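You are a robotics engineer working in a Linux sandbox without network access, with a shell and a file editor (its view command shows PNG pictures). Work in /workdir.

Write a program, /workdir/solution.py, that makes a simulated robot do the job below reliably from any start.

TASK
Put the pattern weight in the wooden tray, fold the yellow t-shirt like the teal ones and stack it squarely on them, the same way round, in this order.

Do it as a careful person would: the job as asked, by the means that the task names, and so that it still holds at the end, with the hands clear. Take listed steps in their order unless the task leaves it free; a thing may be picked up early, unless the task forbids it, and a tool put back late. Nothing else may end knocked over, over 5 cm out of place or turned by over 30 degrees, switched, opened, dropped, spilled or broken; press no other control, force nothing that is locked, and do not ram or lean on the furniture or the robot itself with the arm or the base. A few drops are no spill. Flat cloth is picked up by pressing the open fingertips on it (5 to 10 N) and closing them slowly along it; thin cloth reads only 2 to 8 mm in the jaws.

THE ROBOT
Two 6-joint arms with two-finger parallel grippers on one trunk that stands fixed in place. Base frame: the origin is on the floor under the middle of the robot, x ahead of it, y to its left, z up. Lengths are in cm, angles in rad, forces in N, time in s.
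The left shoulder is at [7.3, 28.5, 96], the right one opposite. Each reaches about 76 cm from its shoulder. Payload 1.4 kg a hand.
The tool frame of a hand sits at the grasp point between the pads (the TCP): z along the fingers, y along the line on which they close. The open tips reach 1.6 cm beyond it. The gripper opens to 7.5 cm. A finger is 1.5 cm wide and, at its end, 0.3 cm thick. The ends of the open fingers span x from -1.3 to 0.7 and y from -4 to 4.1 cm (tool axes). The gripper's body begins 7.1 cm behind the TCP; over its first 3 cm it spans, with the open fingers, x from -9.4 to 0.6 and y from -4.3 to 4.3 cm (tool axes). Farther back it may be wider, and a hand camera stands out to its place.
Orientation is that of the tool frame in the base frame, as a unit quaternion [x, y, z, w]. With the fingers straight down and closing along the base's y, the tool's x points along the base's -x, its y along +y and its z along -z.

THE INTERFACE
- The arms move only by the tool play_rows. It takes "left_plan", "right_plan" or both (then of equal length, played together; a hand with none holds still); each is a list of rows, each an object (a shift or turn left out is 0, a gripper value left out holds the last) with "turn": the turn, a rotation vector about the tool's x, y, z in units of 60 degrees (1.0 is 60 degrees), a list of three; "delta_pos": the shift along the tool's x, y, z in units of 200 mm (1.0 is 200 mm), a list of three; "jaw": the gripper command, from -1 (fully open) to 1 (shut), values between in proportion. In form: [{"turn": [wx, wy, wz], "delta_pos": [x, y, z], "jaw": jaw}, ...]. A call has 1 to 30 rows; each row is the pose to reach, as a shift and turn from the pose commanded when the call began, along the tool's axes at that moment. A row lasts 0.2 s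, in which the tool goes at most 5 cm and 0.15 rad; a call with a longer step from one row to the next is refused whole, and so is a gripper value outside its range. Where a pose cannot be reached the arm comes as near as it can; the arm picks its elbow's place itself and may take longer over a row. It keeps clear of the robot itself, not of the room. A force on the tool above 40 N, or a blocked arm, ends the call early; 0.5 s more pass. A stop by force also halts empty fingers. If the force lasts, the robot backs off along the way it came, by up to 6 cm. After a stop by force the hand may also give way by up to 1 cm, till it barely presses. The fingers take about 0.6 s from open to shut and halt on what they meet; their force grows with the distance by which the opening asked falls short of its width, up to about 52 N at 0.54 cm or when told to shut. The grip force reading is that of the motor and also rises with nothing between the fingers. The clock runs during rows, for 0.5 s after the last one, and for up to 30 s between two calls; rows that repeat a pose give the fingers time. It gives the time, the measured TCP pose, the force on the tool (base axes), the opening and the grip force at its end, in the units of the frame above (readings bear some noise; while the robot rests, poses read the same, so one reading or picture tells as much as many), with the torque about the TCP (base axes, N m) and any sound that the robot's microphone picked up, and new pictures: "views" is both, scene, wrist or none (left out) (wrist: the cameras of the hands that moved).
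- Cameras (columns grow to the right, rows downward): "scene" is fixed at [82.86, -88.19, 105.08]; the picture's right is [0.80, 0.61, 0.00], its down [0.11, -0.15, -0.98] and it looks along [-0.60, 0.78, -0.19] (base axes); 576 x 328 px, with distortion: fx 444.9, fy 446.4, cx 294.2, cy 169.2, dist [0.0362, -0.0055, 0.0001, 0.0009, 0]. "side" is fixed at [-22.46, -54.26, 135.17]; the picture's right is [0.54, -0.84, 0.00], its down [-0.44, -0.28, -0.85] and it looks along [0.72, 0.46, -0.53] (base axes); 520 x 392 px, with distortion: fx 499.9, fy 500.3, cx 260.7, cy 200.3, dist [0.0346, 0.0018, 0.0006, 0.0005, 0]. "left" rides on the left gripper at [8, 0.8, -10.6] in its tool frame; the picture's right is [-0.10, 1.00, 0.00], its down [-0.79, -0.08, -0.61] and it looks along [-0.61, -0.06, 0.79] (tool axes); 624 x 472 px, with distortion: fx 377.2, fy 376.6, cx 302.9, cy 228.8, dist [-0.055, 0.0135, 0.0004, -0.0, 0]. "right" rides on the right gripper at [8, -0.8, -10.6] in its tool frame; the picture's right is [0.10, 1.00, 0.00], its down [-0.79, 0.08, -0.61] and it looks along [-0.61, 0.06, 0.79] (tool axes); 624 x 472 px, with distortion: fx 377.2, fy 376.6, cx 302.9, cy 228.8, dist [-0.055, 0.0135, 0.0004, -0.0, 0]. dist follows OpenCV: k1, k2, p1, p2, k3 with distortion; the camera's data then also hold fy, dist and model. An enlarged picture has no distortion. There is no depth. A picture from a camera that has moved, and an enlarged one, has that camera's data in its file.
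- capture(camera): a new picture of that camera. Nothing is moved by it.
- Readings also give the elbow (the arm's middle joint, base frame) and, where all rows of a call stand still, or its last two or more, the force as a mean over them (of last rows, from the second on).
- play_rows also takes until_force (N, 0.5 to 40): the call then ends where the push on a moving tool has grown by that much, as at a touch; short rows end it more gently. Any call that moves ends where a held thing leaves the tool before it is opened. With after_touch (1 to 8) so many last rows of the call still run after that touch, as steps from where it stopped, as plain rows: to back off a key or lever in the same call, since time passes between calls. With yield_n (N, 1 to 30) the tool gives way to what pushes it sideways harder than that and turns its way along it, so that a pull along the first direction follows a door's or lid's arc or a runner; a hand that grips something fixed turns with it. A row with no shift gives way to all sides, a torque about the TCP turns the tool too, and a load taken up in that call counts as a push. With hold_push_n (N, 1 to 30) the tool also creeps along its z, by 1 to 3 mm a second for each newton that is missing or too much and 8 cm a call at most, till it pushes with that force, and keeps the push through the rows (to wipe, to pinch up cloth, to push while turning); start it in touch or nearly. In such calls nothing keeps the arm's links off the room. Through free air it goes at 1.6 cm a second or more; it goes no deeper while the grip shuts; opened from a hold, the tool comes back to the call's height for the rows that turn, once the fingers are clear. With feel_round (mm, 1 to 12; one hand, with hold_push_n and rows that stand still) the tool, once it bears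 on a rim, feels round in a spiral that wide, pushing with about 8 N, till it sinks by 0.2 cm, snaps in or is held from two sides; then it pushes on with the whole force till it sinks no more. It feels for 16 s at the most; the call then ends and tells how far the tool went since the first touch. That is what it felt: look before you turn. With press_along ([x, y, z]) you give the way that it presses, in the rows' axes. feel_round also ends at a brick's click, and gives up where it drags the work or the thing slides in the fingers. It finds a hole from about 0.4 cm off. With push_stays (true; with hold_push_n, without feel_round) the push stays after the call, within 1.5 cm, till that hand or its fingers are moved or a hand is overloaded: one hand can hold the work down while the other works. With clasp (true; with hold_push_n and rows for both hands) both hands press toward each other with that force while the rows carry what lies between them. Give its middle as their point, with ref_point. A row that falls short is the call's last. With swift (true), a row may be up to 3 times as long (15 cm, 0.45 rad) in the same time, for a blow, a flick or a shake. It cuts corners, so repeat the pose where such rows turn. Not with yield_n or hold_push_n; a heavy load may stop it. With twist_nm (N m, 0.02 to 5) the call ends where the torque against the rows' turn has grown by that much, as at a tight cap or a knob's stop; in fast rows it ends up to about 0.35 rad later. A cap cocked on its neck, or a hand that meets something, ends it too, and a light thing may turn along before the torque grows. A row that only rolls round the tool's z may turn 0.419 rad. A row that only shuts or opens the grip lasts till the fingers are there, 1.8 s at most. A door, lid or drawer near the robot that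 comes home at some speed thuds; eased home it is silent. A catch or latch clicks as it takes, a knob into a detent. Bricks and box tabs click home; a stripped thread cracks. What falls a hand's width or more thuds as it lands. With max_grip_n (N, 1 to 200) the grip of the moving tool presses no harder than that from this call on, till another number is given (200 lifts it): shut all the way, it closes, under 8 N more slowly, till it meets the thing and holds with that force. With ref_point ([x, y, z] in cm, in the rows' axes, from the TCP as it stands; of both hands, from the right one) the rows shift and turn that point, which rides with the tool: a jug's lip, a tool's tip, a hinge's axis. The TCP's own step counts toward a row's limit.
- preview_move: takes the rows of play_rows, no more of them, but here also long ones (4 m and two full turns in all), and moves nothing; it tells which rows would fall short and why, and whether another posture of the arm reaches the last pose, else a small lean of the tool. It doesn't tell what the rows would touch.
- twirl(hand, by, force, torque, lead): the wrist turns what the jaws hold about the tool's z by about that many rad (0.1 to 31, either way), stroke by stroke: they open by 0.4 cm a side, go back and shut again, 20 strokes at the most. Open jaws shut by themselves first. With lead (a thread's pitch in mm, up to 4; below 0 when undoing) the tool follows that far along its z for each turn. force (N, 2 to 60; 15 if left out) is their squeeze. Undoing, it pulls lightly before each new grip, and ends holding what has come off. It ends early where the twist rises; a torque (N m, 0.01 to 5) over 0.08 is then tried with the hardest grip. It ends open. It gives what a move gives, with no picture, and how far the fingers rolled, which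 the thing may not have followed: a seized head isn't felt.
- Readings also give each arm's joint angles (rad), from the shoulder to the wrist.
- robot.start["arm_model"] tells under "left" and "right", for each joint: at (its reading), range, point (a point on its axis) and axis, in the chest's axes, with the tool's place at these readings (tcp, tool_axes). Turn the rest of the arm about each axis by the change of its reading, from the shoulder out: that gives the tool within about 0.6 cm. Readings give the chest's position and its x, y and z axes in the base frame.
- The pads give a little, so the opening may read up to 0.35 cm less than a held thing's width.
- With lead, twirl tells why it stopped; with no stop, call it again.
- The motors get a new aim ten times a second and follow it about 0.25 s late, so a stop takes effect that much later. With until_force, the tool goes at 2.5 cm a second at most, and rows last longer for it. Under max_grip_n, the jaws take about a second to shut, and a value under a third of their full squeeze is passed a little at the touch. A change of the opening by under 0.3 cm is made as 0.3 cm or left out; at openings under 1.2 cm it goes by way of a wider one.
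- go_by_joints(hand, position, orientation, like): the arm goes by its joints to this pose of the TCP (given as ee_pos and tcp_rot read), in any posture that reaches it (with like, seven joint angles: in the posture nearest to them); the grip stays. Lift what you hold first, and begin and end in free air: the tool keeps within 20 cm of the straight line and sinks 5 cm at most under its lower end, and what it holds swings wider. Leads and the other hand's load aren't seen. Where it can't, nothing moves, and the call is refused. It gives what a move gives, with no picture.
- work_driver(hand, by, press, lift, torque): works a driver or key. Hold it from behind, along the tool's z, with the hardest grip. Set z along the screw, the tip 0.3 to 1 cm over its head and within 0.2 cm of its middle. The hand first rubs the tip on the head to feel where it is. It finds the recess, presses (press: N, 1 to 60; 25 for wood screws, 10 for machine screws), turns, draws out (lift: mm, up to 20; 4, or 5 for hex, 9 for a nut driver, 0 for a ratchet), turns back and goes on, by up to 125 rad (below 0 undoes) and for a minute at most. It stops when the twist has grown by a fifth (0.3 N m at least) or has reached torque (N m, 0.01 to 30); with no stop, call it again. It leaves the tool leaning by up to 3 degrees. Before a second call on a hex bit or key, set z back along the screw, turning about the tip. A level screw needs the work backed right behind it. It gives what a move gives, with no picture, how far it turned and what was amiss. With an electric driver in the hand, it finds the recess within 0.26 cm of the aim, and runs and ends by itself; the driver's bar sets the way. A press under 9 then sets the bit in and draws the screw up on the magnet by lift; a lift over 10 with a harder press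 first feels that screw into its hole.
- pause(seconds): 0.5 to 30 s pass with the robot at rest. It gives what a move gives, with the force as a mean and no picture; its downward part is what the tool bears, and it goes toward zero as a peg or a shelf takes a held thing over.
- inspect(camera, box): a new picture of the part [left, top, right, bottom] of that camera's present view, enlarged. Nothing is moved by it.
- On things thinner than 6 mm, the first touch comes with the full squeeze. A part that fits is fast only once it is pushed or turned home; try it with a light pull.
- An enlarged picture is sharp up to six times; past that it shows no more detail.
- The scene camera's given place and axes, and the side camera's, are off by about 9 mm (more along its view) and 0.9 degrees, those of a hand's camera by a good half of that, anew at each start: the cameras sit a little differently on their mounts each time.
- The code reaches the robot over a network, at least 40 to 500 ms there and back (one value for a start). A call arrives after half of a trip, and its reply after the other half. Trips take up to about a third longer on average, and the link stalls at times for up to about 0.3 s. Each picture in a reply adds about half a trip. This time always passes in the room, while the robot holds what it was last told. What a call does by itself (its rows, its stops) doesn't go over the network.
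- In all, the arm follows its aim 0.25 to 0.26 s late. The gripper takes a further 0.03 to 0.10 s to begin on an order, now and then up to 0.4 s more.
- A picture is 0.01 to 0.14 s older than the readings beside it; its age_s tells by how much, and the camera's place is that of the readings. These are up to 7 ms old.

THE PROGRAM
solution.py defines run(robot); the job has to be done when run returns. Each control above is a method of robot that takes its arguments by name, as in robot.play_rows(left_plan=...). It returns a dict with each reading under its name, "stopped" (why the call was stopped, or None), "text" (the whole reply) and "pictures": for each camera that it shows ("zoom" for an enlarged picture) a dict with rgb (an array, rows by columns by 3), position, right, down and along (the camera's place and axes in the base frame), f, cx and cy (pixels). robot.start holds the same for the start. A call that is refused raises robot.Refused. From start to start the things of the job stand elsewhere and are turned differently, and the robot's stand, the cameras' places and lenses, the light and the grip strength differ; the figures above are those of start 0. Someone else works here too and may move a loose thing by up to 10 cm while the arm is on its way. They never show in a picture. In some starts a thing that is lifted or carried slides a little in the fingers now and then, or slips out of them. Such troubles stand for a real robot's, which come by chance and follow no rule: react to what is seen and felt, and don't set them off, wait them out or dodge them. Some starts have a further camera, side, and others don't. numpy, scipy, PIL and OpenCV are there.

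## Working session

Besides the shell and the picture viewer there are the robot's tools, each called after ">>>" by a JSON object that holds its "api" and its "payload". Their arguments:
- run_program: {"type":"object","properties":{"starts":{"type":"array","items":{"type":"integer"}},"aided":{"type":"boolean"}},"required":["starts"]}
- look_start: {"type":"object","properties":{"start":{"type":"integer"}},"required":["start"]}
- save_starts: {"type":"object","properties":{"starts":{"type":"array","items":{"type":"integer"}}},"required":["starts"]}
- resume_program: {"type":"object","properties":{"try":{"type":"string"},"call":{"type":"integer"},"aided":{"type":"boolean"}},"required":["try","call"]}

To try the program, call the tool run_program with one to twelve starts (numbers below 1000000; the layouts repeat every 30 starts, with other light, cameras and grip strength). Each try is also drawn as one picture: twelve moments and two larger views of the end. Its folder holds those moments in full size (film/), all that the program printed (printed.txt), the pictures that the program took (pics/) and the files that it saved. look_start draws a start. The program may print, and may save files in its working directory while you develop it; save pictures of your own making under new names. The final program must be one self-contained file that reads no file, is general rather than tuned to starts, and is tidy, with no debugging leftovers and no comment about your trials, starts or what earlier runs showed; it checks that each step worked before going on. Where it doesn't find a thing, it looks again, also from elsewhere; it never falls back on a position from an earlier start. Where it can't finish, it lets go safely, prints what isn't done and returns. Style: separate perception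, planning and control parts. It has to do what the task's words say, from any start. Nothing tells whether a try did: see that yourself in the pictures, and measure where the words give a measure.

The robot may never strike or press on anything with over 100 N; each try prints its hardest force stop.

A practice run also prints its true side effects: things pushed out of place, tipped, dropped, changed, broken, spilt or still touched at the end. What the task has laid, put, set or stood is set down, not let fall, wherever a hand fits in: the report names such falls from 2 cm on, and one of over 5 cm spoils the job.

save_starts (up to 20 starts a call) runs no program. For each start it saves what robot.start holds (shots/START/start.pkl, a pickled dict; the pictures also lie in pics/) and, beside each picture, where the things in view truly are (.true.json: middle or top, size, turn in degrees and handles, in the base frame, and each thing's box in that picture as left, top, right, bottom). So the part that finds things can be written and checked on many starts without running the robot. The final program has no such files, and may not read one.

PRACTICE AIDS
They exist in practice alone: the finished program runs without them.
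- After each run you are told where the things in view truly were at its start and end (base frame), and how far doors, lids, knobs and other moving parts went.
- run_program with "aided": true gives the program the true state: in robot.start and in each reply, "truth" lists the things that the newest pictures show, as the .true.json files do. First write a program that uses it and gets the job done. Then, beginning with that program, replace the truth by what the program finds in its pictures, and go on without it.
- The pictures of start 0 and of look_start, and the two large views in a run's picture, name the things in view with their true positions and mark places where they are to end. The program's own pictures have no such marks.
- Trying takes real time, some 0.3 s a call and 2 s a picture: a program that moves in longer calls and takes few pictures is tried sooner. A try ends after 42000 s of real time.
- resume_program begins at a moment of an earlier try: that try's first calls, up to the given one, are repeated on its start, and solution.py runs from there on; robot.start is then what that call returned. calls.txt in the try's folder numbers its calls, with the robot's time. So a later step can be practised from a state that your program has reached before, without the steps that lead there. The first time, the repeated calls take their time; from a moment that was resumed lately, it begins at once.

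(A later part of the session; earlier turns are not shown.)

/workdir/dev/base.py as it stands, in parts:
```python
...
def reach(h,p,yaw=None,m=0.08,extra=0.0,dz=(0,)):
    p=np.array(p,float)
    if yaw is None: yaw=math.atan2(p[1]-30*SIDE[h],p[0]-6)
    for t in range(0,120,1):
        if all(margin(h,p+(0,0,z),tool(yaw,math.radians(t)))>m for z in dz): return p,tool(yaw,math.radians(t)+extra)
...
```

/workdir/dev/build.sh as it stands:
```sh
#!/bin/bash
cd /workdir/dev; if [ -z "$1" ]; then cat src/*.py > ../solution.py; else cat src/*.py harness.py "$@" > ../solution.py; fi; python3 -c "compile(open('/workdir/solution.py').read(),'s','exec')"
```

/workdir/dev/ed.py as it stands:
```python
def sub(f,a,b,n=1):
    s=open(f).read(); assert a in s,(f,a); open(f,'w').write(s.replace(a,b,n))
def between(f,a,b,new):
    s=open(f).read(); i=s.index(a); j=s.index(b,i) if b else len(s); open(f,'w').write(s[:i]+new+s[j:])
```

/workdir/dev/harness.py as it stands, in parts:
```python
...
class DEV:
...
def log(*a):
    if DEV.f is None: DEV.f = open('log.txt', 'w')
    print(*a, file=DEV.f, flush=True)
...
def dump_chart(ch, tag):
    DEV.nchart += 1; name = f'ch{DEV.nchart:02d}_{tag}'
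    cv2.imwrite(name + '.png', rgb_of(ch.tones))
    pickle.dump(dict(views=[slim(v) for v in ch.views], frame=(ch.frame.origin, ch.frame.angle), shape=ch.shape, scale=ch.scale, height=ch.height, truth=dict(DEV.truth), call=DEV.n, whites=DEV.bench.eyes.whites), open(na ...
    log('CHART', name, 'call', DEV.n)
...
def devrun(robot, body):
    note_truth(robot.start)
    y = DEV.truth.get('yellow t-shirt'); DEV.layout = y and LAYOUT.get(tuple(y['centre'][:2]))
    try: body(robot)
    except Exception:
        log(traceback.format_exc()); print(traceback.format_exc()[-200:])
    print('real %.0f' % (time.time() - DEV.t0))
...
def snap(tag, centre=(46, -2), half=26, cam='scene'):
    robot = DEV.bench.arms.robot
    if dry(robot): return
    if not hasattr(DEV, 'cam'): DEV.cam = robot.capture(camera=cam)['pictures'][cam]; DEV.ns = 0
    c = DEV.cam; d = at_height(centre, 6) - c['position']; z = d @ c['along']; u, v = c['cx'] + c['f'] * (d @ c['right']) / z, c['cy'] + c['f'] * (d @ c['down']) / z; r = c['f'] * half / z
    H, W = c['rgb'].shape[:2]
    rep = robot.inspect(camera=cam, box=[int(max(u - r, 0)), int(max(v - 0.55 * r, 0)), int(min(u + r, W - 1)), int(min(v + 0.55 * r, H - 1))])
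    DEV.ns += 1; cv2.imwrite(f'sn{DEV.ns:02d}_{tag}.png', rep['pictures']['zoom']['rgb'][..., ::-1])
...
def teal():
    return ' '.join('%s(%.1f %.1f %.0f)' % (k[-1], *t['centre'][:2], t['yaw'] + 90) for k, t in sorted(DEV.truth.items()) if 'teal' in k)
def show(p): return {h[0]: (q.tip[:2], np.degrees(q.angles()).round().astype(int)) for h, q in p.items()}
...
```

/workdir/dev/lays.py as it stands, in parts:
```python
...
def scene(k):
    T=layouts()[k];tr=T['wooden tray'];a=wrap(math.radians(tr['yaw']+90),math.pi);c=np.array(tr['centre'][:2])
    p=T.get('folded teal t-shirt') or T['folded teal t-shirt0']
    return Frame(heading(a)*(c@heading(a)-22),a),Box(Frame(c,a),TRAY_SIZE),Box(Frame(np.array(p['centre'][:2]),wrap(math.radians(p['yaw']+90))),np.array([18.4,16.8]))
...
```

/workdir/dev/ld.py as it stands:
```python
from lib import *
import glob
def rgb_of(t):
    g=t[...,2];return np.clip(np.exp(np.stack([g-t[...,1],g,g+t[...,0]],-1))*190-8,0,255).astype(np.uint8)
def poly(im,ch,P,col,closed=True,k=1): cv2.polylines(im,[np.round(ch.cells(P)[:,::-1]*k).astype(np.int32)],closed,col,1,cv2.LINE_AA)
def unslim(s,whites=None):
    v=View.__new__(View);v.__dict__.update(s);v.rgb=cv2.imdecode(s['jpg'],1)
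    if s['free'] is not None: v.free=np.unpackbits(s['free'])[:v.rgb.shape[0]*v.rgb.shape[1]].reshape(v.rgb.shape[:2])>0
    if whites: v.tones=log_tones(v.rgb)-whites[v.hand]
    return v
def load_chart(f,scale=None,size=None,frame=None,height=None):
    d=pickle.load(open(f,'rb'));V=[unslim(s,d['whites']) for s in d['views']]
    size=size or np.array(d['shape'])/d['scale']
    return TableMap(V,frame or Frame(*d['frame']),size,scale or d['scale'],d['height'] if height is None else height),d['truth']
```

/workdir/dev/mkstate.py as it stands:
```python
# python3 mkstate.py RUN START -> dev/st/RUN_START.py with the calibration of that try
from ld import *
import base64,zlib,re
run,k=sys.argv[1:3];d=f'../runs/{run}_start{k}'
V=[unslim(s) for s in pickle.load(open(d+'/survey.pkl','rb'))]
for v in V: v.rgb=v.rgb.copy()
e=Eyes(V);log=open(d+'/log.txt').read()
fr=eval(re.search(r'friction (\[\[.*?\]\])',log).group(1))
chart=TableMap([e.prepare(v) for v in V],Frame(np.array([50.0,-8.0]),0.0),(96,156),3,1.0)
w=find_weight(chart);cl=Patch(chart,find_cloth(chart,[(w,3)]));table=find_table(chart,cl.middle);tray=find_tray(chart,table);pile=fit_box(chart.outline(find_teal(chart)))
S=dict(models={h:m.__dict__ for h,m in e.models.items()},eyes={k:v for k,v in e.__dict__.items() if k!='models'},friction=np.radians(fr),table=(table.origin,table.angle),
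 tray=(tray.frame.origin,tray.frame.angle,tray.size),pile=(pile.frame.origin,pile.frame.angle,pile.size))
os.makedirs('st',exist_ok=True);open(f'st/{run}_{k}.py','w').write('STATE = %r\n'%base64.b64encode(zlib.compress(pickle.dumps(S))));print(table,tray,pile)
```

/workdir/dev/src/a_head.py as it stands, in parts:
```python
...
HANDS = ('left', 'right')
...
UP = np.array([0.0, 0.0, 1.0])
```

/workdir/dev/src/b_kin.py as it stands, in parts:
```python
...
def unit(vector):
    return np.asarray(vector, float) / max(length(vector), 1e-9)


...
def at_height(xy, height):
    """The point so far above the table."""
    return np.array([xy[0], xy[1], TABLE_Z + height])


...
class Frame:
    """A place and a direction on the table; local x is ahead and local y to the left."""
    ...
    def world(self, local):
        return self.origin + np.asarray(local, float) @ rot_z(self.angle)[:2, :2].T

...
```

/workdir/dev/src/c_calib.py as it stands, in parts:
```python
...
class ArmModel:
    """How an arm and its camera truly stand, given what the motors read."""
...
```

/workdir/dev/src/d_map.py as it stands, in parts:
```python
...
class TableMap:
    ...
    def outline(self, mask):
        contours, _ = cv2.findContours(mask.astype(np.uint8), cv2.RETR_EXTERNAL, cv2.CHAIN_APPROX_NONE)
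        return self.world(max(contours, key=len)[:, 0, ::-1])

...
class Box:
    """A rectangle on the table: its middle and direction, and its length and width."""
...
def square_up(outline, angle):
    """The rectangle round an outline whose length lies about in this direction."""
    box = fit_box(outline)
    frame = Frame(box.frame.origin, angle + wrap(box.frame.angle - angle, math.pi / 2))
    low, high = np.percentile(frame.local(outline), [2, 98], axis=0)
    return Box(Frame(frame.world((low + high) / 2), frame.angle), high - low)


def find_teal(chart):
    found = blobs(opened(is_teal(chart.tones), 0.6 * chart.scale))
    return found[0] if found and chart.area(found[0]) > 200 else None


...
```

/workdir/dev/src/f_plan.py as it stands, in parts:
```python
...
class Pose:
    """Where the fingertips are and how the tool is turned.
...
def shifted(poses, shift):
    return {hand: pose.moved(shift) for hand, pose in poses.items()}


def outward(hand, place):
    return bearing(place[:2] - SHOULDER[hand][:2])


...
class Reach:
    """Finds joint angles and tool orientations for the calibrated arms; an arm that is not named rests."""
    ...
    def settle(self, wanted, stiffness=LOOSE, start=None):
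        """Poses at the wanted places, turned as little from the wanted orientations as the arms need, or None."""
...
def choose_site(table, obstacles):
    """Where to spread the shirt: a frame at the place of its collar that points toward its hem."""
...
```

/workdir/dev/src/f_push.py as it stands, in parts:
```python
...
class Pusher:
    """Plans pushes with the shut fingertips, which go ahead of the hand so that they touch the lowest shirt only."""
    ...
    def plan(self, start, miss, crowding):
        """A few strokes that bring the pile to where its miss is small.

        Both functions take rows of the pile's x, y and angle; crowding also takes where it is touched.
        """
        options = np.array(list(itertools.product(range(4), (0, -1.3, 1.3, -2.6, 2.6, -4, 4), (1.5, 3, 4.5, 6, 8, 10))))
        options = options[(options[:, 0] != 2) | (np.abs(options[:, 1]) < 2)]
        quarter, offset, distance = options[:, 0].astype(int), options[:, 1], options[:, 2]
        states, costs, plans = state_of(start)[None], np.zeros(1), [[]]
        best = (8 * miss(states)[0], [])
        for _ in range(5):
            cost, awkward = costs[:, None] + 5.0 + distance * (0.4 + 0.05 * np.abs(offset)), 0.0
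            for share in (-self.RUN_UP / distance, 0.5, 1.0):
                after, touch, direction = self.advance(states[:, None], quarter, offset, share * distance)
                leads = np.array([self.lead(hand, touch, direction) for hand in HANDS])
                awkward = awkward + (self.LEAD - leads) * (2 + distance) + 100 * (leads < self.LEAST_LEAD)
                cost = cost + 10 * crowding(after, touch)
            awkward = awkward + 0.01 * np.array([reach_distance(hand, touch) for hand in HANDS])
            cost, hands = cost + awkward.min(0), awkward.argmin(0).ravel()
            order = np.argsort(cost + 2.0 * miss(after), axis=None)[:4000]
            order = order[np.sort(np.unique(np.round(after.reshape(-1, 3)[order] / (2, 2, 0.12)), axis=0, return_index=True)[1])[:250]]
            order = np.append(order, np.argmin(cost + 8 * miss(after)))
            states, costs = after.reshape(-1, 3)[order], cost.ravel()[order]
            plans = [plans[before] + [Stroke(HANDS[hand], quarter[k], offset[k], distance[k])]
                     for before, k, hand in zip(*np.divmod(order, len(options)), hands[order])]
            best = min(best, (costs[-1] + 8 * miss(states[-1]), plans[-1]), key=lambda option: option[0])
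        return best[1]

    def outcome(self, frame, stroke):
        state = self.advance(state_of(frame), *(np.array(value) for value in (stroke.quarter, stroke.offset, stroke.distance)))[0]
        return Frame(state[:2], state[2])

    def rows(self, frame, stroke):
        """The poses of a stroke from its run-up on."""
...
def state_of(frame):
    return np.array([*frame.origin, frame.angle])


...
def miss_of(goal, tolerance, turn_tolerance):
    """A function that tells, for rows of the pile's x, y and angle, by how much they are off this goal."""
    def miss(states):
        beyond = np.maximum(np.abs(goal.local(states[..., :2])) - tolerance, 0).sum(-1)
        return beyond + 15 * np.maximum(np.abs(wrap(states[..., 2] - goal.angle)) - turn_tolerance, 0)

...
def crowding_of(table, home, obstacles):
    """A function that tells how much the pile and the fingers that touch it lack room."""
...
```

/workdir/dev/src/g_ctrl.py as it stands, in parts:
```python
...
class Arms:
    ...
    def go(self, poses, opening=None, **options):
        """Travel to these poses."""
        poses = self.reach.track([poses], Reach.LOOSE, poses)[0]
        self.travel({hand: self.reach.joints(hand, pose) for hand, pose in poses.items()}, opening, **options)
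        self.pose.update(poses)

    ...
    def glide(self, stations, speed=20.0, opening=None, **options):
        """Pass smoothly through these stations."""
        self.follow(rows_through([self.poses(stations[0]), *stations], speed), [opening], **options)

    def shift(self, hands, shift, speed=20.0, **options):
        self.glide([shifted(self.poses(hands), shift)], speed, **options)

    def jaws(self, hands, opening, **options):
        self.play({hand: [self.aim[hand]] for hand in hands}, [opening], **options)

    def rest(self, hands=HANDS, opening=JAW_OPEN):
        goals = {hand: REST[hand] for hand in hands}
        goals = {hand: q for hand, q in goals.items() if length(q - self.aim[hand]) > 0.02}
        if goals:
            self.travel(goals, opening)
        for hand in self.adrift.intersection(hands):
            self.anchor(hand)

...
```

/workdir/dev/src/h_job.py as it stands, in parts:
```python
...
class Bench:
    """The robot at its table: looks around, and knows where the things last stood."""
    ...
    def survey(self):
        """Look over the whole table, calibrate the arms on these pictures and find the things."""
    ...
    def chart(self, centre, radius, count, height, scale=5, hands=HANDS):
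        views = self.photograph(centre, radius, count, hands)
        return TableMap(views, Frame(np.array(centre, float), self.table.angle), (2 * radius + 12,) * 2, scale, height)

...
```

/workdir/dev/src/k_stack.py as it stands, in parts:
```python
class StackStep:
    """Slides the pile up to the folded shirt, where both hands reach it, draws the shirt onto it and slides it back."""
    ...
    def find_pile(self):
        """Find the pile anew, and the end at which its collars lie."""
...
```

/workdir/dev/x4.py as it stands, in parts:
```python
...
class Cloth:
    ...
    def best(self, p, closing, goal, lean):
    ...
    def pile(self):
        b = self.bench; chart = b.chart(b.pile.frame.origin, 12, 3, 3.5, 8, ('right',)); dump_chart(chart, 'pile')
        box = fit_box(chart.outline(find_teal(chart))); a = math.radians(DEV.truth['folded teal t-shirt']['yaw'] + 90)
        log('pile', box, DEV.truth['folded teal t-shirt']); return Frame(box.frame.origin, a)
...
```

View /workdir/tmp/m.png

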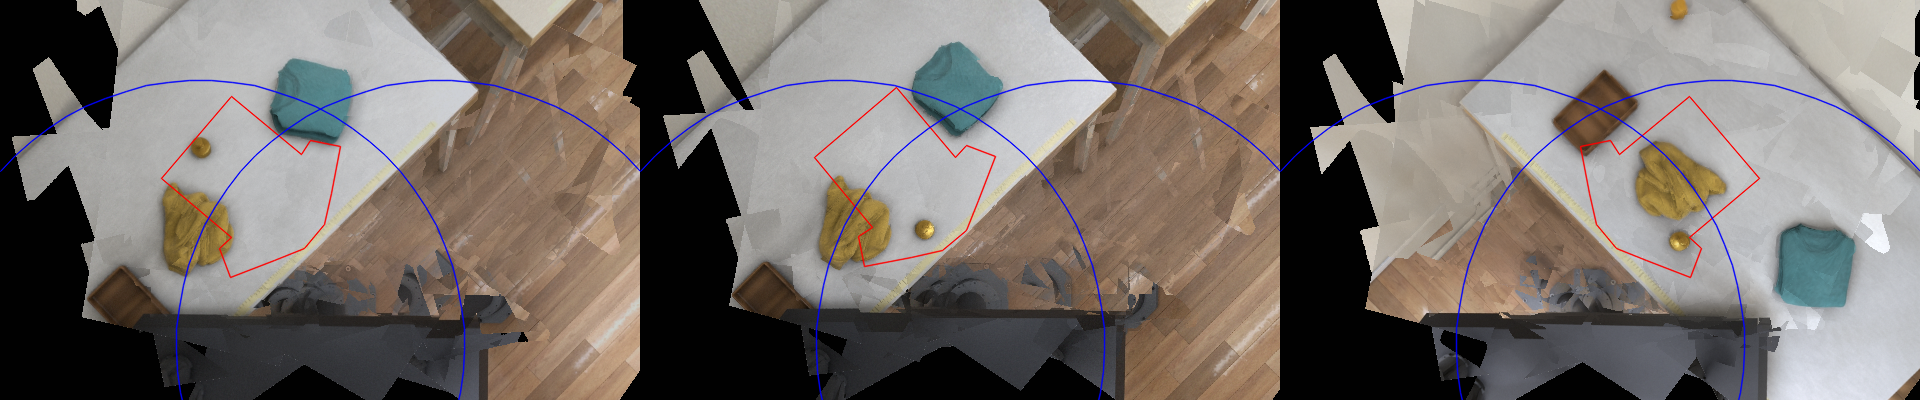

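```bash
cd /workdir/dev; python3 - <<'E'
from ed import *
sub('src/f_push.py','for _ in range(5):','for _ in range(11):')
sub('src/f_push.py','''            order = np.argsort(cost + 2.0 * miss(after), axis=None)[:4000]
            order = order[np.sort(np.unique(np.round(after.reshape(-1, 3)[order] / (2, 2, 0.12)), axis=0, return_index=True)[1])[:250]]
''','''            outlook = (cost + miss(after)).ravel()
            if outlook.min() > best[0]:
                break
            order = np.argsort(outlook)
            cells = np.round(after.reshape(-1, 3)[order] / (2.5, 2.5, 0.15)) @ (1e6, 1e3, 1)
            firsts = np.sort(np.unique(cells, return_index=True)[1])
            firsts = firsts[~np.isin(cells[firsts], visited)][:400]
            visited, order = np.append(visited, cells[firsts]), order[firsts]
''')
sub('src/f_push.py','best = (8 * miss(states)[0], [])','best, visited = (8 * miss(states)[0], []), []')
sub('src/f_push.py','A few strokes that','Strokes that')
E
cat > t19.py <<'E'
from lays import *
R=Reach({h:ArmModel(h) for h in HANDS});P=Pusher(R);rng=np.random.default_rng(0)
def slide(F,miss,cr):
    s='';t0=time.time()
    for i in range(16):
        st=P.plan(F,miss,cr) if miss(state_of(F))>0.6 else []
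        if not st: break
        try: rows=P.rows(F,st[0])
        except Blocked: s+='X';break
        n=math.ceil((st[0].distance+P.GIVE+P.RUN_UP)/1.2)+1;s+=st[0].hand[0]+str(st[0].quarter)+('!' if len(rows)<n else '')
        F=P.outcome(F,st[0]);F=Frame(F.origin+rng.normal(size=2)*0.4,F.angle+rng.normal()*0.008*st[0].distance)
    return F,'%s %.1f %.0fs'%(s,miss(state_of(F)),time.time()-t0)
for k in map(int,sys.argv[1:]):
    t,tr,p=scene(k);s=choose_site(t,[tr,p]);pk=Box(Frame(s.world((31.8,0)),s.angle),np.array([19,17.4]));goal=Frame(s.world((11,0)),s.angle)
    F,a=slide(p.frame,miss_of(goal,0.8,0.08),crowding_of(t,p.frame,[tr,pk]));F,b=slide(F,miss_of(p.frame,1.2,0.1),crowding_of(t,p.frame,[tr]));print(k,a,'|',b,flush=True)
E
(timeout 550 python3 t19.py 0 1 2 3 5 6 7 8 9 10 11 12 13 > ../tmp/a.txt &  timeout 550 python3 t19.py 14 15 16 18 19 20 21 22 24 25 26 27 28 29 > ../tmp/b.txt; wait); cat ../tmp/a.txt ../tmp/b.txt
```

```text
0 r1r1r1r1r1r1 51.4 29s |  31.1 2s
1 r1r3r1r1r1r1 59.3 32s |  37.5 3s
2 r1r1r1r1r1 0.0 5s | r3r3r3r3 0.0 2s
3 r0r1r1r1r1r1 1.0 7s | r3r3r3r3r3 0.6 3s
5 X 63.4 4s |  0.0 0s
6 r3r1r1r1r1r1 0.8 8s | l3r3r3r3r0 0.0 3s
7 r1r1r1r1r1r1 0.2 8s | l3r3r3r3r3r3 0.1 3s
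8 r3r1r1r1r1r1r1 46.5 34s | r3r3r3r3 7.8 10s
9 r0r1r1r1r1r1r1 0.0 9s | r3r3r3r3r3 0.3 3s
10 r1r1r1r1r1r1 0.6 7s | l3r3r3r3r3 0.1 3s
11 r1r1r1r1r1 0.3 7s | l3r3r3r3r0 0.9 4s
12 r2r0r1r1r1r1r1r1 0.0 10s | r3r3r3r3 0.0 2s
13 r0r1r1r1r1r1 0.0 8s | l3r3r3r3 0.1 2s
14 r1r1r1r1r1 0.4 5s | l3r3r3r3r3 0.0 2s
15 r0r1r1r1r1r1r1 0.0 10s | l3r3r3r3r3 0.0 3s
16 r0r3r1r1r1r1r1r1r1 0.6 20s | l3r3r3r3r3r3 0.4 4s
18 r3 63.3 8s | r0 9.5 4s
19 r1r1r1r1r1 0.0 5s | l3r3r3r3r3r3 0.0 3s
20 r1r1r1r1r1r1 1.6 7s | r3r3r3r3r3 0.0 4s
21 r1r1r1r1r1r1 0.0 8s | l3r3r3r3r3r0 0.0 4s
22 r2r0r0r0r0r0r1r1r1 0.4 14s | r3r3r3r3r3r3 0.0 3s
24 r1r1r1r1r1r1 0.0 6s | l3r3r3r3r3 0.0 3s
25 r3r3r1r3r1r1r1r3r3r3r1r1r1r1r1r1 0.0 47s | l3r3r3r3r3r3r3 0.0 5s
26 r3r1r1r1r1r3r3r1r1r1r1r1 0.0 31s | l3r3r3r3r3r3 0.3 4s
27 r3r1r1r1r1 0.8 7s | l3r3r3r0 0.7 2s
28 r3r1r1r1r1r1r1 0.4 11s | r3r3r3r3r3 0.0 4s
29 r1r1r1r1r1r1r1r1 0.0 9s | l3r3r3r3r3 1.0 3s
```

```bash
cd /workdir/dev; grep -n -i "pile" x[1-6].py e[1-3].py | cut -c1-230 | head -24; python3 mkstate.py 026 25 | cut -c1-50; grep -n "CHART ch01" ../runs/026_start25/log.txt
```

```text
x2.py:6:        self.site = choose_site(bench.table, [bench.tray, bench.pile]); log('site', self.site)
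x4.py:6:        self.site = choose_site(bench.table, [bench.tray, bench.pile]); log('site', self.site)
x4.py:109:    def pile(self):
x4.py:110:        b = self.bench; chart = b.chart(b.pile.frame.origin, 12, 3, 3.5, 8, ('right',)); dump_chart(chart, 'pile')
x4.py:112:        log('pile', box, DEV.truth['folded teal t-shirt']); return Frame(box.frame.origin, a)
x4.py:153:    c = C.look('half', m, 14, 3, height=1.2); target = C.pile(); box = fit_box(c.outline); F = C.frame; log('packet', box)
x6.py:30:    ch = b.chart(c, 12, 3, 3.6, 8, ('right',)); dump_chart(ch, 'pile'); box = fit_box(ch.outline(find_teal(ch)))
x6.py:37:    b = Bench(robot); b.survey(); F = see(b, b.pile.frame.origin); t0 = teal()
Frame(origin=array([22.25,  0.39]), angle=np.float
57:CHART ch01_run call 53
```

```bash
cd /workdir/dev; sed -n '1,70p' x6.py | cut -c1-210 | grep -n -i "press\|top\|kind\|mode\|PS\|VAR" | head
```

```text
20:    leans = ndimage.uniform_filter1d([t.lean for t in tr], 3, mode='nearest')
33:VAR = {k: i for i, k in enumerate((7, 11, 14, 16, 19, 25, 26, 0))}
34:PS = [dict(turn=-0.5), dict(), dict(face=-1, turn=-0.5), dict(tilt=0.15, turn=-0.6), dict(w=0.5), dict(tilt=0.15), dict(dz=2.5), dict(face=-1)]
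36:    k = int(os.environ.get('K', VAR.get(DEV.layout, 0))); P = {**dict(face=1, tilt=0.0, w=7.5, dz=1.3, turn=0.0), **PS[k]}; log(P)
```

```bash
cd /workdir/dev; cat > y3.py <<'E'
VAR = {k: i for i, k in enumerate((0, 1, 8, 18, 25, 26))}
PS = [dict(z=2.0, lead=4, w=7.5), dict(z=1.0, lead=4, w=7.5), dict(z=0.0, lead=5, w=7.5), dict(z=0.5, lead=7, w=4.0, pinch=1), dict(z=1.0, lead=0, w=7.5), dict(z=1.0, lead=6, w=0.0)]
def body(robot):
    P = PS[VAR[DEV.layout]]; log(P)
    b = Bench(robot); b.survey(); S = StackStep(b); F = S.find_pile(); arms = b.arms; print(teal())
    def look(tag):
        ch = b.chart(b.pile.frame.origin, 13, 2, 3.0, 8, ['right']); dump_chart(ch, tag); b.pile = square_up(ch.outline(find_teal(ch)), b.pile.frame.angle); print(teal())
    look('before'); snap('before', F.origin, 16)
    d = unit(np.array([-1, 0.8])); p = F.origin + P['lead'] * d
    poses = b.reach.settle({'right': Pose(at_height(p, P['z']), outward('right', p), 0.3)}, Reach.LEVEL); log(show(poses))
    arms.rest(['left']); arms.go(shifted(poses, 10 * UP), P['w'], settle=1); arms.glide([poses], 10, settle=2)
    if P.get('pinch'): arms.jaws(['right'], 0.0, settle=2); poses = shifted(poses, 1.5 * UP)
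    snap('press', F.origin, 16)
    arms.glide([shifted(poses, np.append(18 * d, 0))], 8, settle=1)
    if P.get('pinch'): arms.jaws(['right'], P['w'])
    arms.shift(['right'], 10 * UP); b.pile.frame = Frame(F.origin + 18 * d, F.angle); look('after'); snap('after', b.pile.frame.origin, 16)
def run(robot): devrun(robot, body)
E
./build.sh y3.py; python3 fake.py 18 | tail -3
```

```text
t(59.0 -63.9 -22) 0(59.3 -63.6 -24)
real 13
18 69.19999999999999
```

>>> {"api": "run_program", "payload": {"starts": [0,1,8,18,25,26], "aided": true}}

```text
start 0: the program ran to its end; ended at 96 s after 30 calls; force stops 0; side effects: ct pile was pushed out of place; picture: runs/027_start0/film.png
truly, at the start (base frame, cm): pattern weight middle [53.4, -35.1, 75.8], turned -31.0 degrees; wooden tray top [50.0, 12.5, 74.5], turned 90.0 degrees; yellow t-shirt middle [52.6, -12.9, 76.4], its own corners (two of the hem, then the upper outer ends) [[51.4, -10.4, 74.2], [48.3, -5.1, 74.3], [50.5, -4.7, 74.4], [57.0, -18.6, 74.1]], the middle of its top edge [56.0, -1.4, 74.2], 26% lying open; wooden tray middle [50.0, 12.5, 75.1], turned -90.0 degrees; folded teal t-shirt middle [55.7, -61.7, 77.0], turned -116.0 degrees; folded teal t-shirt middle [55.9, -61.5, 75.0], turned -119.0 degrees
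truly, at the end (base frame, cm): pattern weight middle [53.4, -35.1, 75.8], turned -31.0 degrees; wooden tray top [50.0, 12.5, 74.5], turned 90.0 degrees; yellow t-shirt middle [52.6, -12.9, 76.4], its own corners (two of the hem, then the upper outer ends) [[51.4, -10.4, 74.2], [48.3, -5.1, 74.3], [50.5, -4.7, 74.4], [57.0, -18.6, 74.1]], the middle of its top edge [56.0, -1.4, 74.2], 26% lying open; folded teal t-shirt middle [42.4, -51.6, 77.0], turned -123.0 degrees; folded teal t-shirt middle [42.6, -51.2, 75.0], turned -126.0 degrees; wooden tray middle [50.0, 12.5, 75.1], turned -90.0 degrees
t(55.7 -61.7 -26) 0(55.9 -61.5 -29)
t(55.7 -61.7 -26) 0(55.9 -61.5 -29)
t(42.4 -51.6 -33) 0(42.6 -51.2 -36)
real 97

start 1: the program ran to its end; ended at 62 s after 22 calls; force stops 0; side effects: none; picture: runs/027_start1/film.png
truly, at the start (base frame, cm): pattern weight middle [47.6, -24.8, 75.8], turned -86.0 degrees; wooden tray top [45.0, 17.5, 74.5], turned 90.0 degrees; yellow t-shirt middle [48.0, -8.1, 76.4], its own corners (two of the hem, then the upper outer ends) [[45.7, -6.5, 74.2], [40.4, -3.3, 74.3], [42.2, -1.9, 74.4], [54.6, -10.9, 74.1]], the middle of its top edge [45.3, 3.6, 74.2], 27% lying open; wooden tray middle [45.0, 17.5, 75.1], turned -90.0 degrees
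truly, at the end (base frame, cm): pattern weight middle [47.6, -24.8, 75.8], turned -86.0 degrees; wooden tray top [45.0, 17.5, 74.5], turned 90.0 degrees; yellow t-shirt middle [48.0, -8.1, 76.4], its own corners (two of the hem, then the upper outer ends) [[45.7, -6.5, 74.2], [40.4, -3.3, 74.3], [42.2, -1.9, 74.4], [54.6, -10.9, 74.1]], the middle of its top edge [45.3, 3.6, 74.2], 27% lying open; folded teal t-shirt middle [58.0, -58.0, 77.0], turned -104.0 degrees; folded teal t-shirt middle [58.4, -57.7, 75.0], turned -107.0 degrees; wooden tray middle [45.0, 17.5, 75.1], turned -90.0 degrees
t(58.0 -58.0 -14) 0(58.4 -57.7 -17)
t(58.0 -58.0 -14) 0(58.4 -57.7 -17)
ine 68, in call
           ~~~~~~~~~~~~^^
Refused: 583 is not a number from 0 to 576

real 70

start 8: the program ran to its end; ended at 82 s after 30 calls; force stops 0; side effects: ct pile was pushed out of place; picture: runs/027_start8/film.png
truly, at the start (base frame, cm): pattern weight middle [53.2, -32.5, 75.8], turned -72.0 degrees; wooden tray top [45.0, 12.5, 74.5], turned 90.0 degrees; yellow t-shirt middle [41.2, -18.2, 76.4], its own corners (two of the hem, then the upper outer ends) [[39.5, -16.0, 74.2], [35.3, -11.4, 74.3], [37.4, -10.6, 74.4], [46.7, -22.8, 74.1]], the middle of its top edge [42.0, -6.2, 74.2], 26% lying open; wooden tray middle [45.0, 12.5, 75.1], turned -90.0 degrees; folded teal t-shirt middle [55.9, -57.2, 77.0], turned -96.0 degrees; folded teal t-shirt middle [56.4, -56.7, 75.0], turned -99.0 degrees
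truly, at the end (base frame, cm): pattern weight middle [53.2, -32.5, 75.8], turned -72.0 degrees; wooden tray top [45.0, 12.5, 74.5], turned 90.0 degrees; yellow t-shirt middle [41.2, -18.2, 76.4], its own corners (two of the hem, then the upper outer ends) [[39.5, -16.0, 74.2], [35.3, -11.4, 74.3], [37.4, -10.6, 74.4], [46.7, -22.8, 74.1]], the middle of its top edge [42.0, -6.2, 74.2], 26% lying open; folded teal t-shirt middle [43.1, -46.4, 77.0], turned -94.0 degrees; folded teal t-shirt middle [43.7, -46.0, 75.0], turned -97.0 degrees; wooden tray middle [45.0, 12.5, 75.1], turned -90.0 degrees
t(55.9 -57.2 -6) 0(56.4 -56.7 -9)
t(55.9 -57.2 -6) 0(56.4 -56.7 -9)
t(43.1 -46.4 -4) 0(43.7 -46.0 -7)
real 82

start 18: the program ran to its end; ended at 90 s after 32 calls; force stops 0; side effects: ct pile was pushed out of place; picture: runs/027_start18/film.png
truly, at the start (base frame, cm): pattern weight middle [49.3, -38.7, 75.8], turned -99.0 degrees; wooden tray top [50.0, 12.5, 74.5], turned 90.0 degrees; yellow t-shirt middle [53.0, -20.6, 76.4], its own corners (two of the hem, then the upper outer ends) [[52.1, -18.0, 74.2], [49.5, -12.3, 74.3], [51.8, -12.2, 74.4], [56.7, -26.7, 74.1]], the middle of its top edge [57.6, -9.5, 74.2], 26% lying open; wooden tray middle [50.0, 12.5, 75.1], turned -90.0 degrees
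truly, at the end (base frame, cm): pattern weight middle [49.3, -38.7, 75.8], turned -99.0 degrees; wooden tray top [50.0, 12.5, 74.5], turned 90.0 degrees; yellow t-shirt middle [53.0, -20.6, 76.4], its own corners (two of the hem, then the upper outer ends) [[52.1, -18.0, 74.2], [49.5, -12.3, 74.3], [51.8, -12.2, 74.4], [56.7, -26.7, 74.1]], the middle of its top edge [57.6, -9.5, 74.2], 26% lying open; folded teal t-shirt middle [44.8, -52.8, 77.0], turned -112.0 degrees; folded teal t-shirt middle [45.4, -52.3, 75.0], turned -116.0 degrees; wooden tray middle [50.0, 12.5, 75.1], turned -90.0 degrees
t(59.0 -63.9 -22) 0(59.3 -63.6 -24)
t(59.0 -63.9 -22) 0(59.3 -63.6 -24)
t(44.8 -52.8 -22) 0(45.4 -52.3 -26)
real 95

start 25: the program ran to its end; ended at 83 s after 30 calls; force stops 0; side effects: ct pile was pushed out of place; picture: runs/027_start25/film.png
truly, at the start (base frame, cm): pattern weight middle [36.4, -32.6, 75.8], turned -33.0 degrees; wooden tray top [45.0, 22.5, 74.5], turned 90.0 degrees; yellow t-shirt middle [53.9, -4.4, 76.4], its own corners (two of the hem, then the upper outer ends) [[52.1, -2.3, 74.2], [47.7, 1.9, 74.3], [49.7, 2.9, 74.4], [59.7, -8.7, 74.1]], the middle of its top edge [54.0, 7.6, 74.2], 26% lying open; wooden tray middle [45.0, 22.5, 75.1], turned -90.0 degrees
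truly, at the end (base frame, cm): pattern weight middle [36.3, -32.5, 75.8], turned -32.0 degrees; wooden tray top [45.0, 22.5, 74.5], turned 90.0 degrees; yellow t-shirt middle [53.9, -4.4, 76.4], its own corners (two of the hem, then the upper outer ends) [[52.1, -2.3, 74.2], [47.7, 1.9, 74.3], [49.7, 2.9, 74.4], [59.7, -8.7, 74.1]], the middle of its top edge [54.0, 7.6, 74.2], 26% lying open; folded teal t-shirt middle [44.8, -42.5, 77.0], turned -89.0 degrees; wooden tray middle [45.0, 22.5, 75.1], turned -90.0 degrees; folded teal t-shirt middle [46.3, -42.4, 75.0], turned -93.0 degrees
t(57.0 -53.0 -1) 0(57.6 -52.5 -3)
t(57.0 -53.0 -1) 0(57.6 -52.5 -3)
t(44.8 -42.5 1) 0(46.3 -42.4 -3)
real 89

start 26: the program ran to its end; ended at 84 s after 30 calls; force stops 0; side effects: ct pile was pushed out of place; picture: runs/027_start26/film.png
truly, at the start (base frame, cm): pattern weight middle [37.7, -26.0, 75.8], turned -145.0 degrees; wooden tray top [50.0, 22.5, 74.5], turned 90.0 degrees; yellow t-shirt middle [51.4, -0.3, 76.4], its own corners (two of the hem, then the upper outer ends) [[50.1, 2.2, 74.2], [46.8, 7.4, 74.3], [49.0, 7.9, 74.4], [56.1, -5.8, 74.1]], the middle of its top edge [54.3, 11.4, 74.2], 26% lying open; wooden tray middle [50.0, 22.5, 75.1], turned -90.0 degrees; folded teal t-shirt middle [54.3, -52.5, 77.0], turned -78.0 degrees; folded teal t-shirt middle [54.7, -51.6, 75.0], turned -80.0 degrees
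truly, at the end (base frame, cm): pattern weight middle [37.7, -26.0, 75.8], turned -145.0 degrees; wooden tray top [50.0, 22.5, 74.5], turned 90.0 degrees; yellow t-shirt middle [51.4, -0.3, 76.4], its own corners (two of the hem, then the upper outer ends) [[50.1, 2.2, 74.2], [46.8, 7.4, 74.3], [49.0, 7.9, 74.4], [56.1, -5.8, 74.1]], the middle of its top edge [54.3, 11.4, 74.2], 26% lying open; folded teal t-shirt middle [40.2, -42.5, 77.0], turned -86.0 degrees; folded teal t-shirt middle [41.0, -42.1, 75.0], turned -89.0 degrees; wooden tray middle [50.0, 22.5, 75.1], turned -90.0 degrees
t(54.3 -52.5 12) 0(54.7 -51.6 10)
t(54.3 -52.5 12) 0(54.7 -51.6 10)
t(40.2 -42.5 4) 0(41.0 -42.1 1)
real 91
```

```bash
cd /workdir/dev; python3 mt.py 027 'ch' 6 300; for k in 0 1 8 18 25 26; do grep "body/glide" ../runs/027_start$k/log.txt | cut -c1-130; done
```

```text
11
22 t83 +3.0 R81 body/glide/follow |r [ 53.  -58.1   3.5] e[ 0.  -0.1  1.5] F[-3  1  6] w7.50 
23 t87 +4.4 R89 body/glide/follow |r [ 41.4 -48.7   3.8] e[ 2.5 -1.9  1.8] F[ 3 -3  3] w7.50 
22 t71 +2.4 R67 body/glide/follow |r [ 52.3 -52.9   2.7] e[ 0.3 -0.3  2.7] F[-2  1 11] w7.51 
23 t75 +3.7 R74 body/glide/follow |r [ 42.5 -44.    3.1] e[ 4.6 -2.6  3.1] F[ 4 -3  6] w7.48 
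22 t74 +2.6 R75 body/glide/follow |r [ 53.1 -58.5   3. ] e[ 0.4 -0.1  2.5] F[-6  4  9] w4.00 
24 t79 +4.1 R84 body/glide/follow |r [ 40.7 -48.9   3.4] e[ 2.  -1.7  1.4] F[ 5 -4  2] w0.00 
22 t72 +2.5 R74 body/glide/follow |r [ 56.2 -52.6   2.8] e[ 0.1 -0.5  1.8] F[-6  1  7] w7.50 
23 t76 +3.7 R81 body/glide/follow |r [ 45.5 -42.8   3.3] e[ 3.5 -1.9  2.3] F[ 4 -3  5] w7.49 
22 t73 +2.5 R76 body/glide/follow |r [ 49.6 -48.7   2.7] e[ 0.3 -0.4  1.7] F[-3  1 11] w0.00 
23 t76 +3.7 R83 body/glide/follow |r [ 39.5 -39.    3.3] e[ 4.3 -2.   2.3] F[ 4 -3  6] w0.00 
```

View /workdir/tmp/m.png

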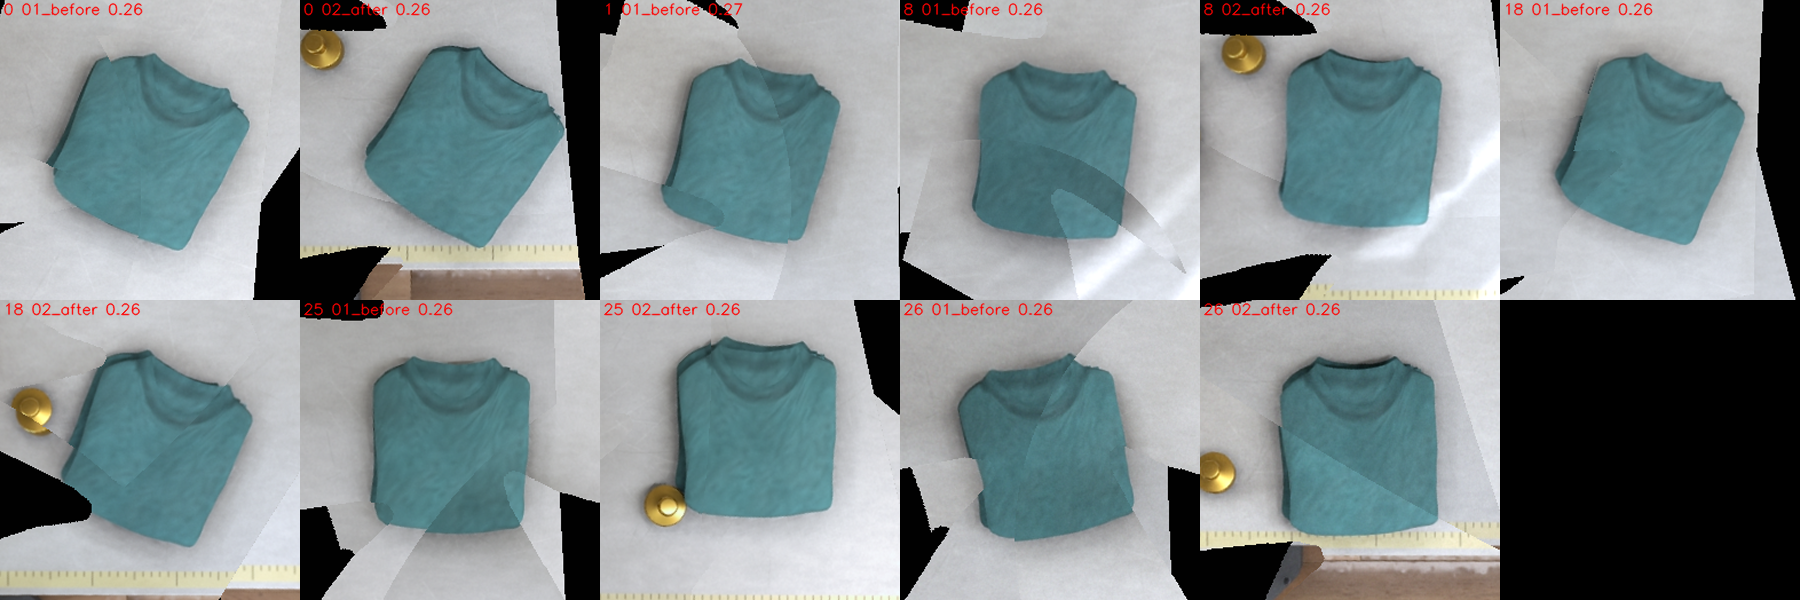

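```bash
cd /workdir/dev; ls; wc src/*; cat build.sh; cat y2.py; cat y3.py
```

```text
a1.py
a2.py
a3.py
ba0.py
ba1.py
ba2.py
ba3.py
base.py
build.sh
c1.py
c2.py
c3.py
c4.py
chk.py
e1.py
e2.py
e3.py
e4.py
ed.py
fake.py
harness.py
kin0.py
l1.py
l2.py
l3.py
lab0.py
lab1.py
lay.py
lays.py
ld.py
lib.py
mkstate.py
mm.py
mont.py
ms.py
mt.py
ortho.py
p1.py
p2.py
rep.sh
show.py
src
src_v1
src_v2
src_v3
st
sv.py
sv0.py
sv1.py
t0.py
t1.py
t10.py
t11.py
t12.py
t13.py
t14.py
t15.py
t16.py
t17.py
t18.py
t19.py
t2.py
t3.py
t4.py
t5.py
t6.py
t7.py
t8.py
t9.py
x1.py
x2.py
x3.py
x4.py
x5.py
x6.py
x7.py
y1.py
y2.py
y3.py
    20     93    603 src/a_head.py
   170    797   6150 src/b_kin.py
   169   1016   8544 src/c_calib.py
   291   1450  13246 src/d_map.py
   164   1045   9192 src/e_shirt.py
   281   1692  14525 src/f_plan.py
   144    916   7922 src/f_push.py
    98    569   4703 src/f_shirt.py
   172    911   8821 src/g_ctrl.py
    68    397   3522 src/g_hands.py
   213   1088  10448 src/h_job.py
   103    673   5760 src/i_spread.py
    52    332   3091 src/j_fold.py
    75    392   4050 src/k_stack.py
  2020  11371 100577 total
#!/bin/bash
cd /workdir/dev; if [ -z "$1" ]; then cat src/*.py > ../solution.py; else cat src/*.py harness.py "$@" > ../solution.py; fi; python3 -c "compile(open('/workdir/solution.py').read(),'s','exec')"
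def body(robot):
    b = Bench(robot); b.survey()
    if not dry(robot): WeightStep(b).run()
    else:
        WeightStep(b).move_on(); b.weight = b.tray.frame.origin
        robot.weight = False; ClothHands.stretch = lambda *a: None; ClothHands.holding = lambda s: HANDS
    b.site = choose_site(b.table, [b.tray, b.pile]); log('site', b.site)
    if dry(robot):
        F = Frame(b.site.world((38.5, 0)), b.site.angle + math.pi); robot.paint(F.world(PATTERN.outline)); lie = Lie.fitted(b.see_cloth(b.site.world((19, 0)), 26, 5), F.angle)
        _t, _r = FoldStep.tuck_in, FoldStep.roll_collar
        FoldStep.tuck_in = lambda s, l: (robot.paint(F.world([(0, 9), (36, 9), (38.5, 4), (38.5, -4), (36, -9), (0, -9)])), _t(s, l))[1]
        FoldStep.roll_collar = lambda s, l: (_r(s, l), robot.paint(F.world([(-2.8, 8.7), (16.2, 8.7), (16.2, -8.7), (-2.8, -8.7)])))
        def fp(s, g, h): b.pile = Box(g, PILE_SIZE); s.loaded and robot.paint(b.pile.corners())
        StackStep.follow_pile = fp
    else: lie = SpreadStep(b).run()
    log('MARK flat', DEV.n)
    StackStep(b).run(FoldStep(b).run(lie))
def run(robot): devrun(robot, body)
VAR = {k: i for i, k in enumerate((0, 1, 8, 18, 25, 26))}
PS = [dict(z=2.0, lead=4, w=7.5), dict(z=1.0, lead=4, w=7.5), dict(z=0.0, lead=5, w=7.5), dict(z=0.5, lead=7, w=4.0, pinch=1), dict(z=1.0, lead=0, w=7.5), dict(z=1.0, lead=6, w=0.0)]
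def body(robot):
    P = PS[VAR[DEV.layout]]; log(P)
    b = Bench(robot); b.survey(); S = StackStep(b); F = S.find_pile(); arms = b.arms; print(teal())
    def look(tag):
        ch = b.chart(b.pile.frame.origin, 13, 2, 3.0, 8, ['right']); dump_chart(ch, tag); b.pile = square_up(ch.outline(find_teal(ch)), b.pile.frame.angle); print(teal())
    look('before'); snap('before', F.origin, 16)
    d = unit(np.array([-1, 0.8])); p = F.origin + P['lead'] * d
    poses = b.reach.settle({'right': Pose(at_height(p, P['z']), outward('right', p), 0.3)}, Reach.LEVEL); log(show(poses))
    arms.rest(['left']); arms.go(shifted(poses, 10 * UP), P['w'], settle=1); arms.glide([poses], 10, settle=2)
    if P.get('pinch'): arms.jaws(['right'], 0.0, settle=2); poses = shifted(poses, 1.5 * UP)
    snap('press', F.origin, 16)
    arms.glide([shifted(poses, np.append(18 * d, 0))], 8, settle=1)
    if P.get('pinch'): arms.jaws(['right'], P['w'])
    arms.shift(['right'], 10 * UP); b.pile.frame = Frame(F.origin + 18 * d, F.angle); look('after'); snap('after', b.pile.frame.origin, 16)
def run(robot): devrun(robot, body)
```

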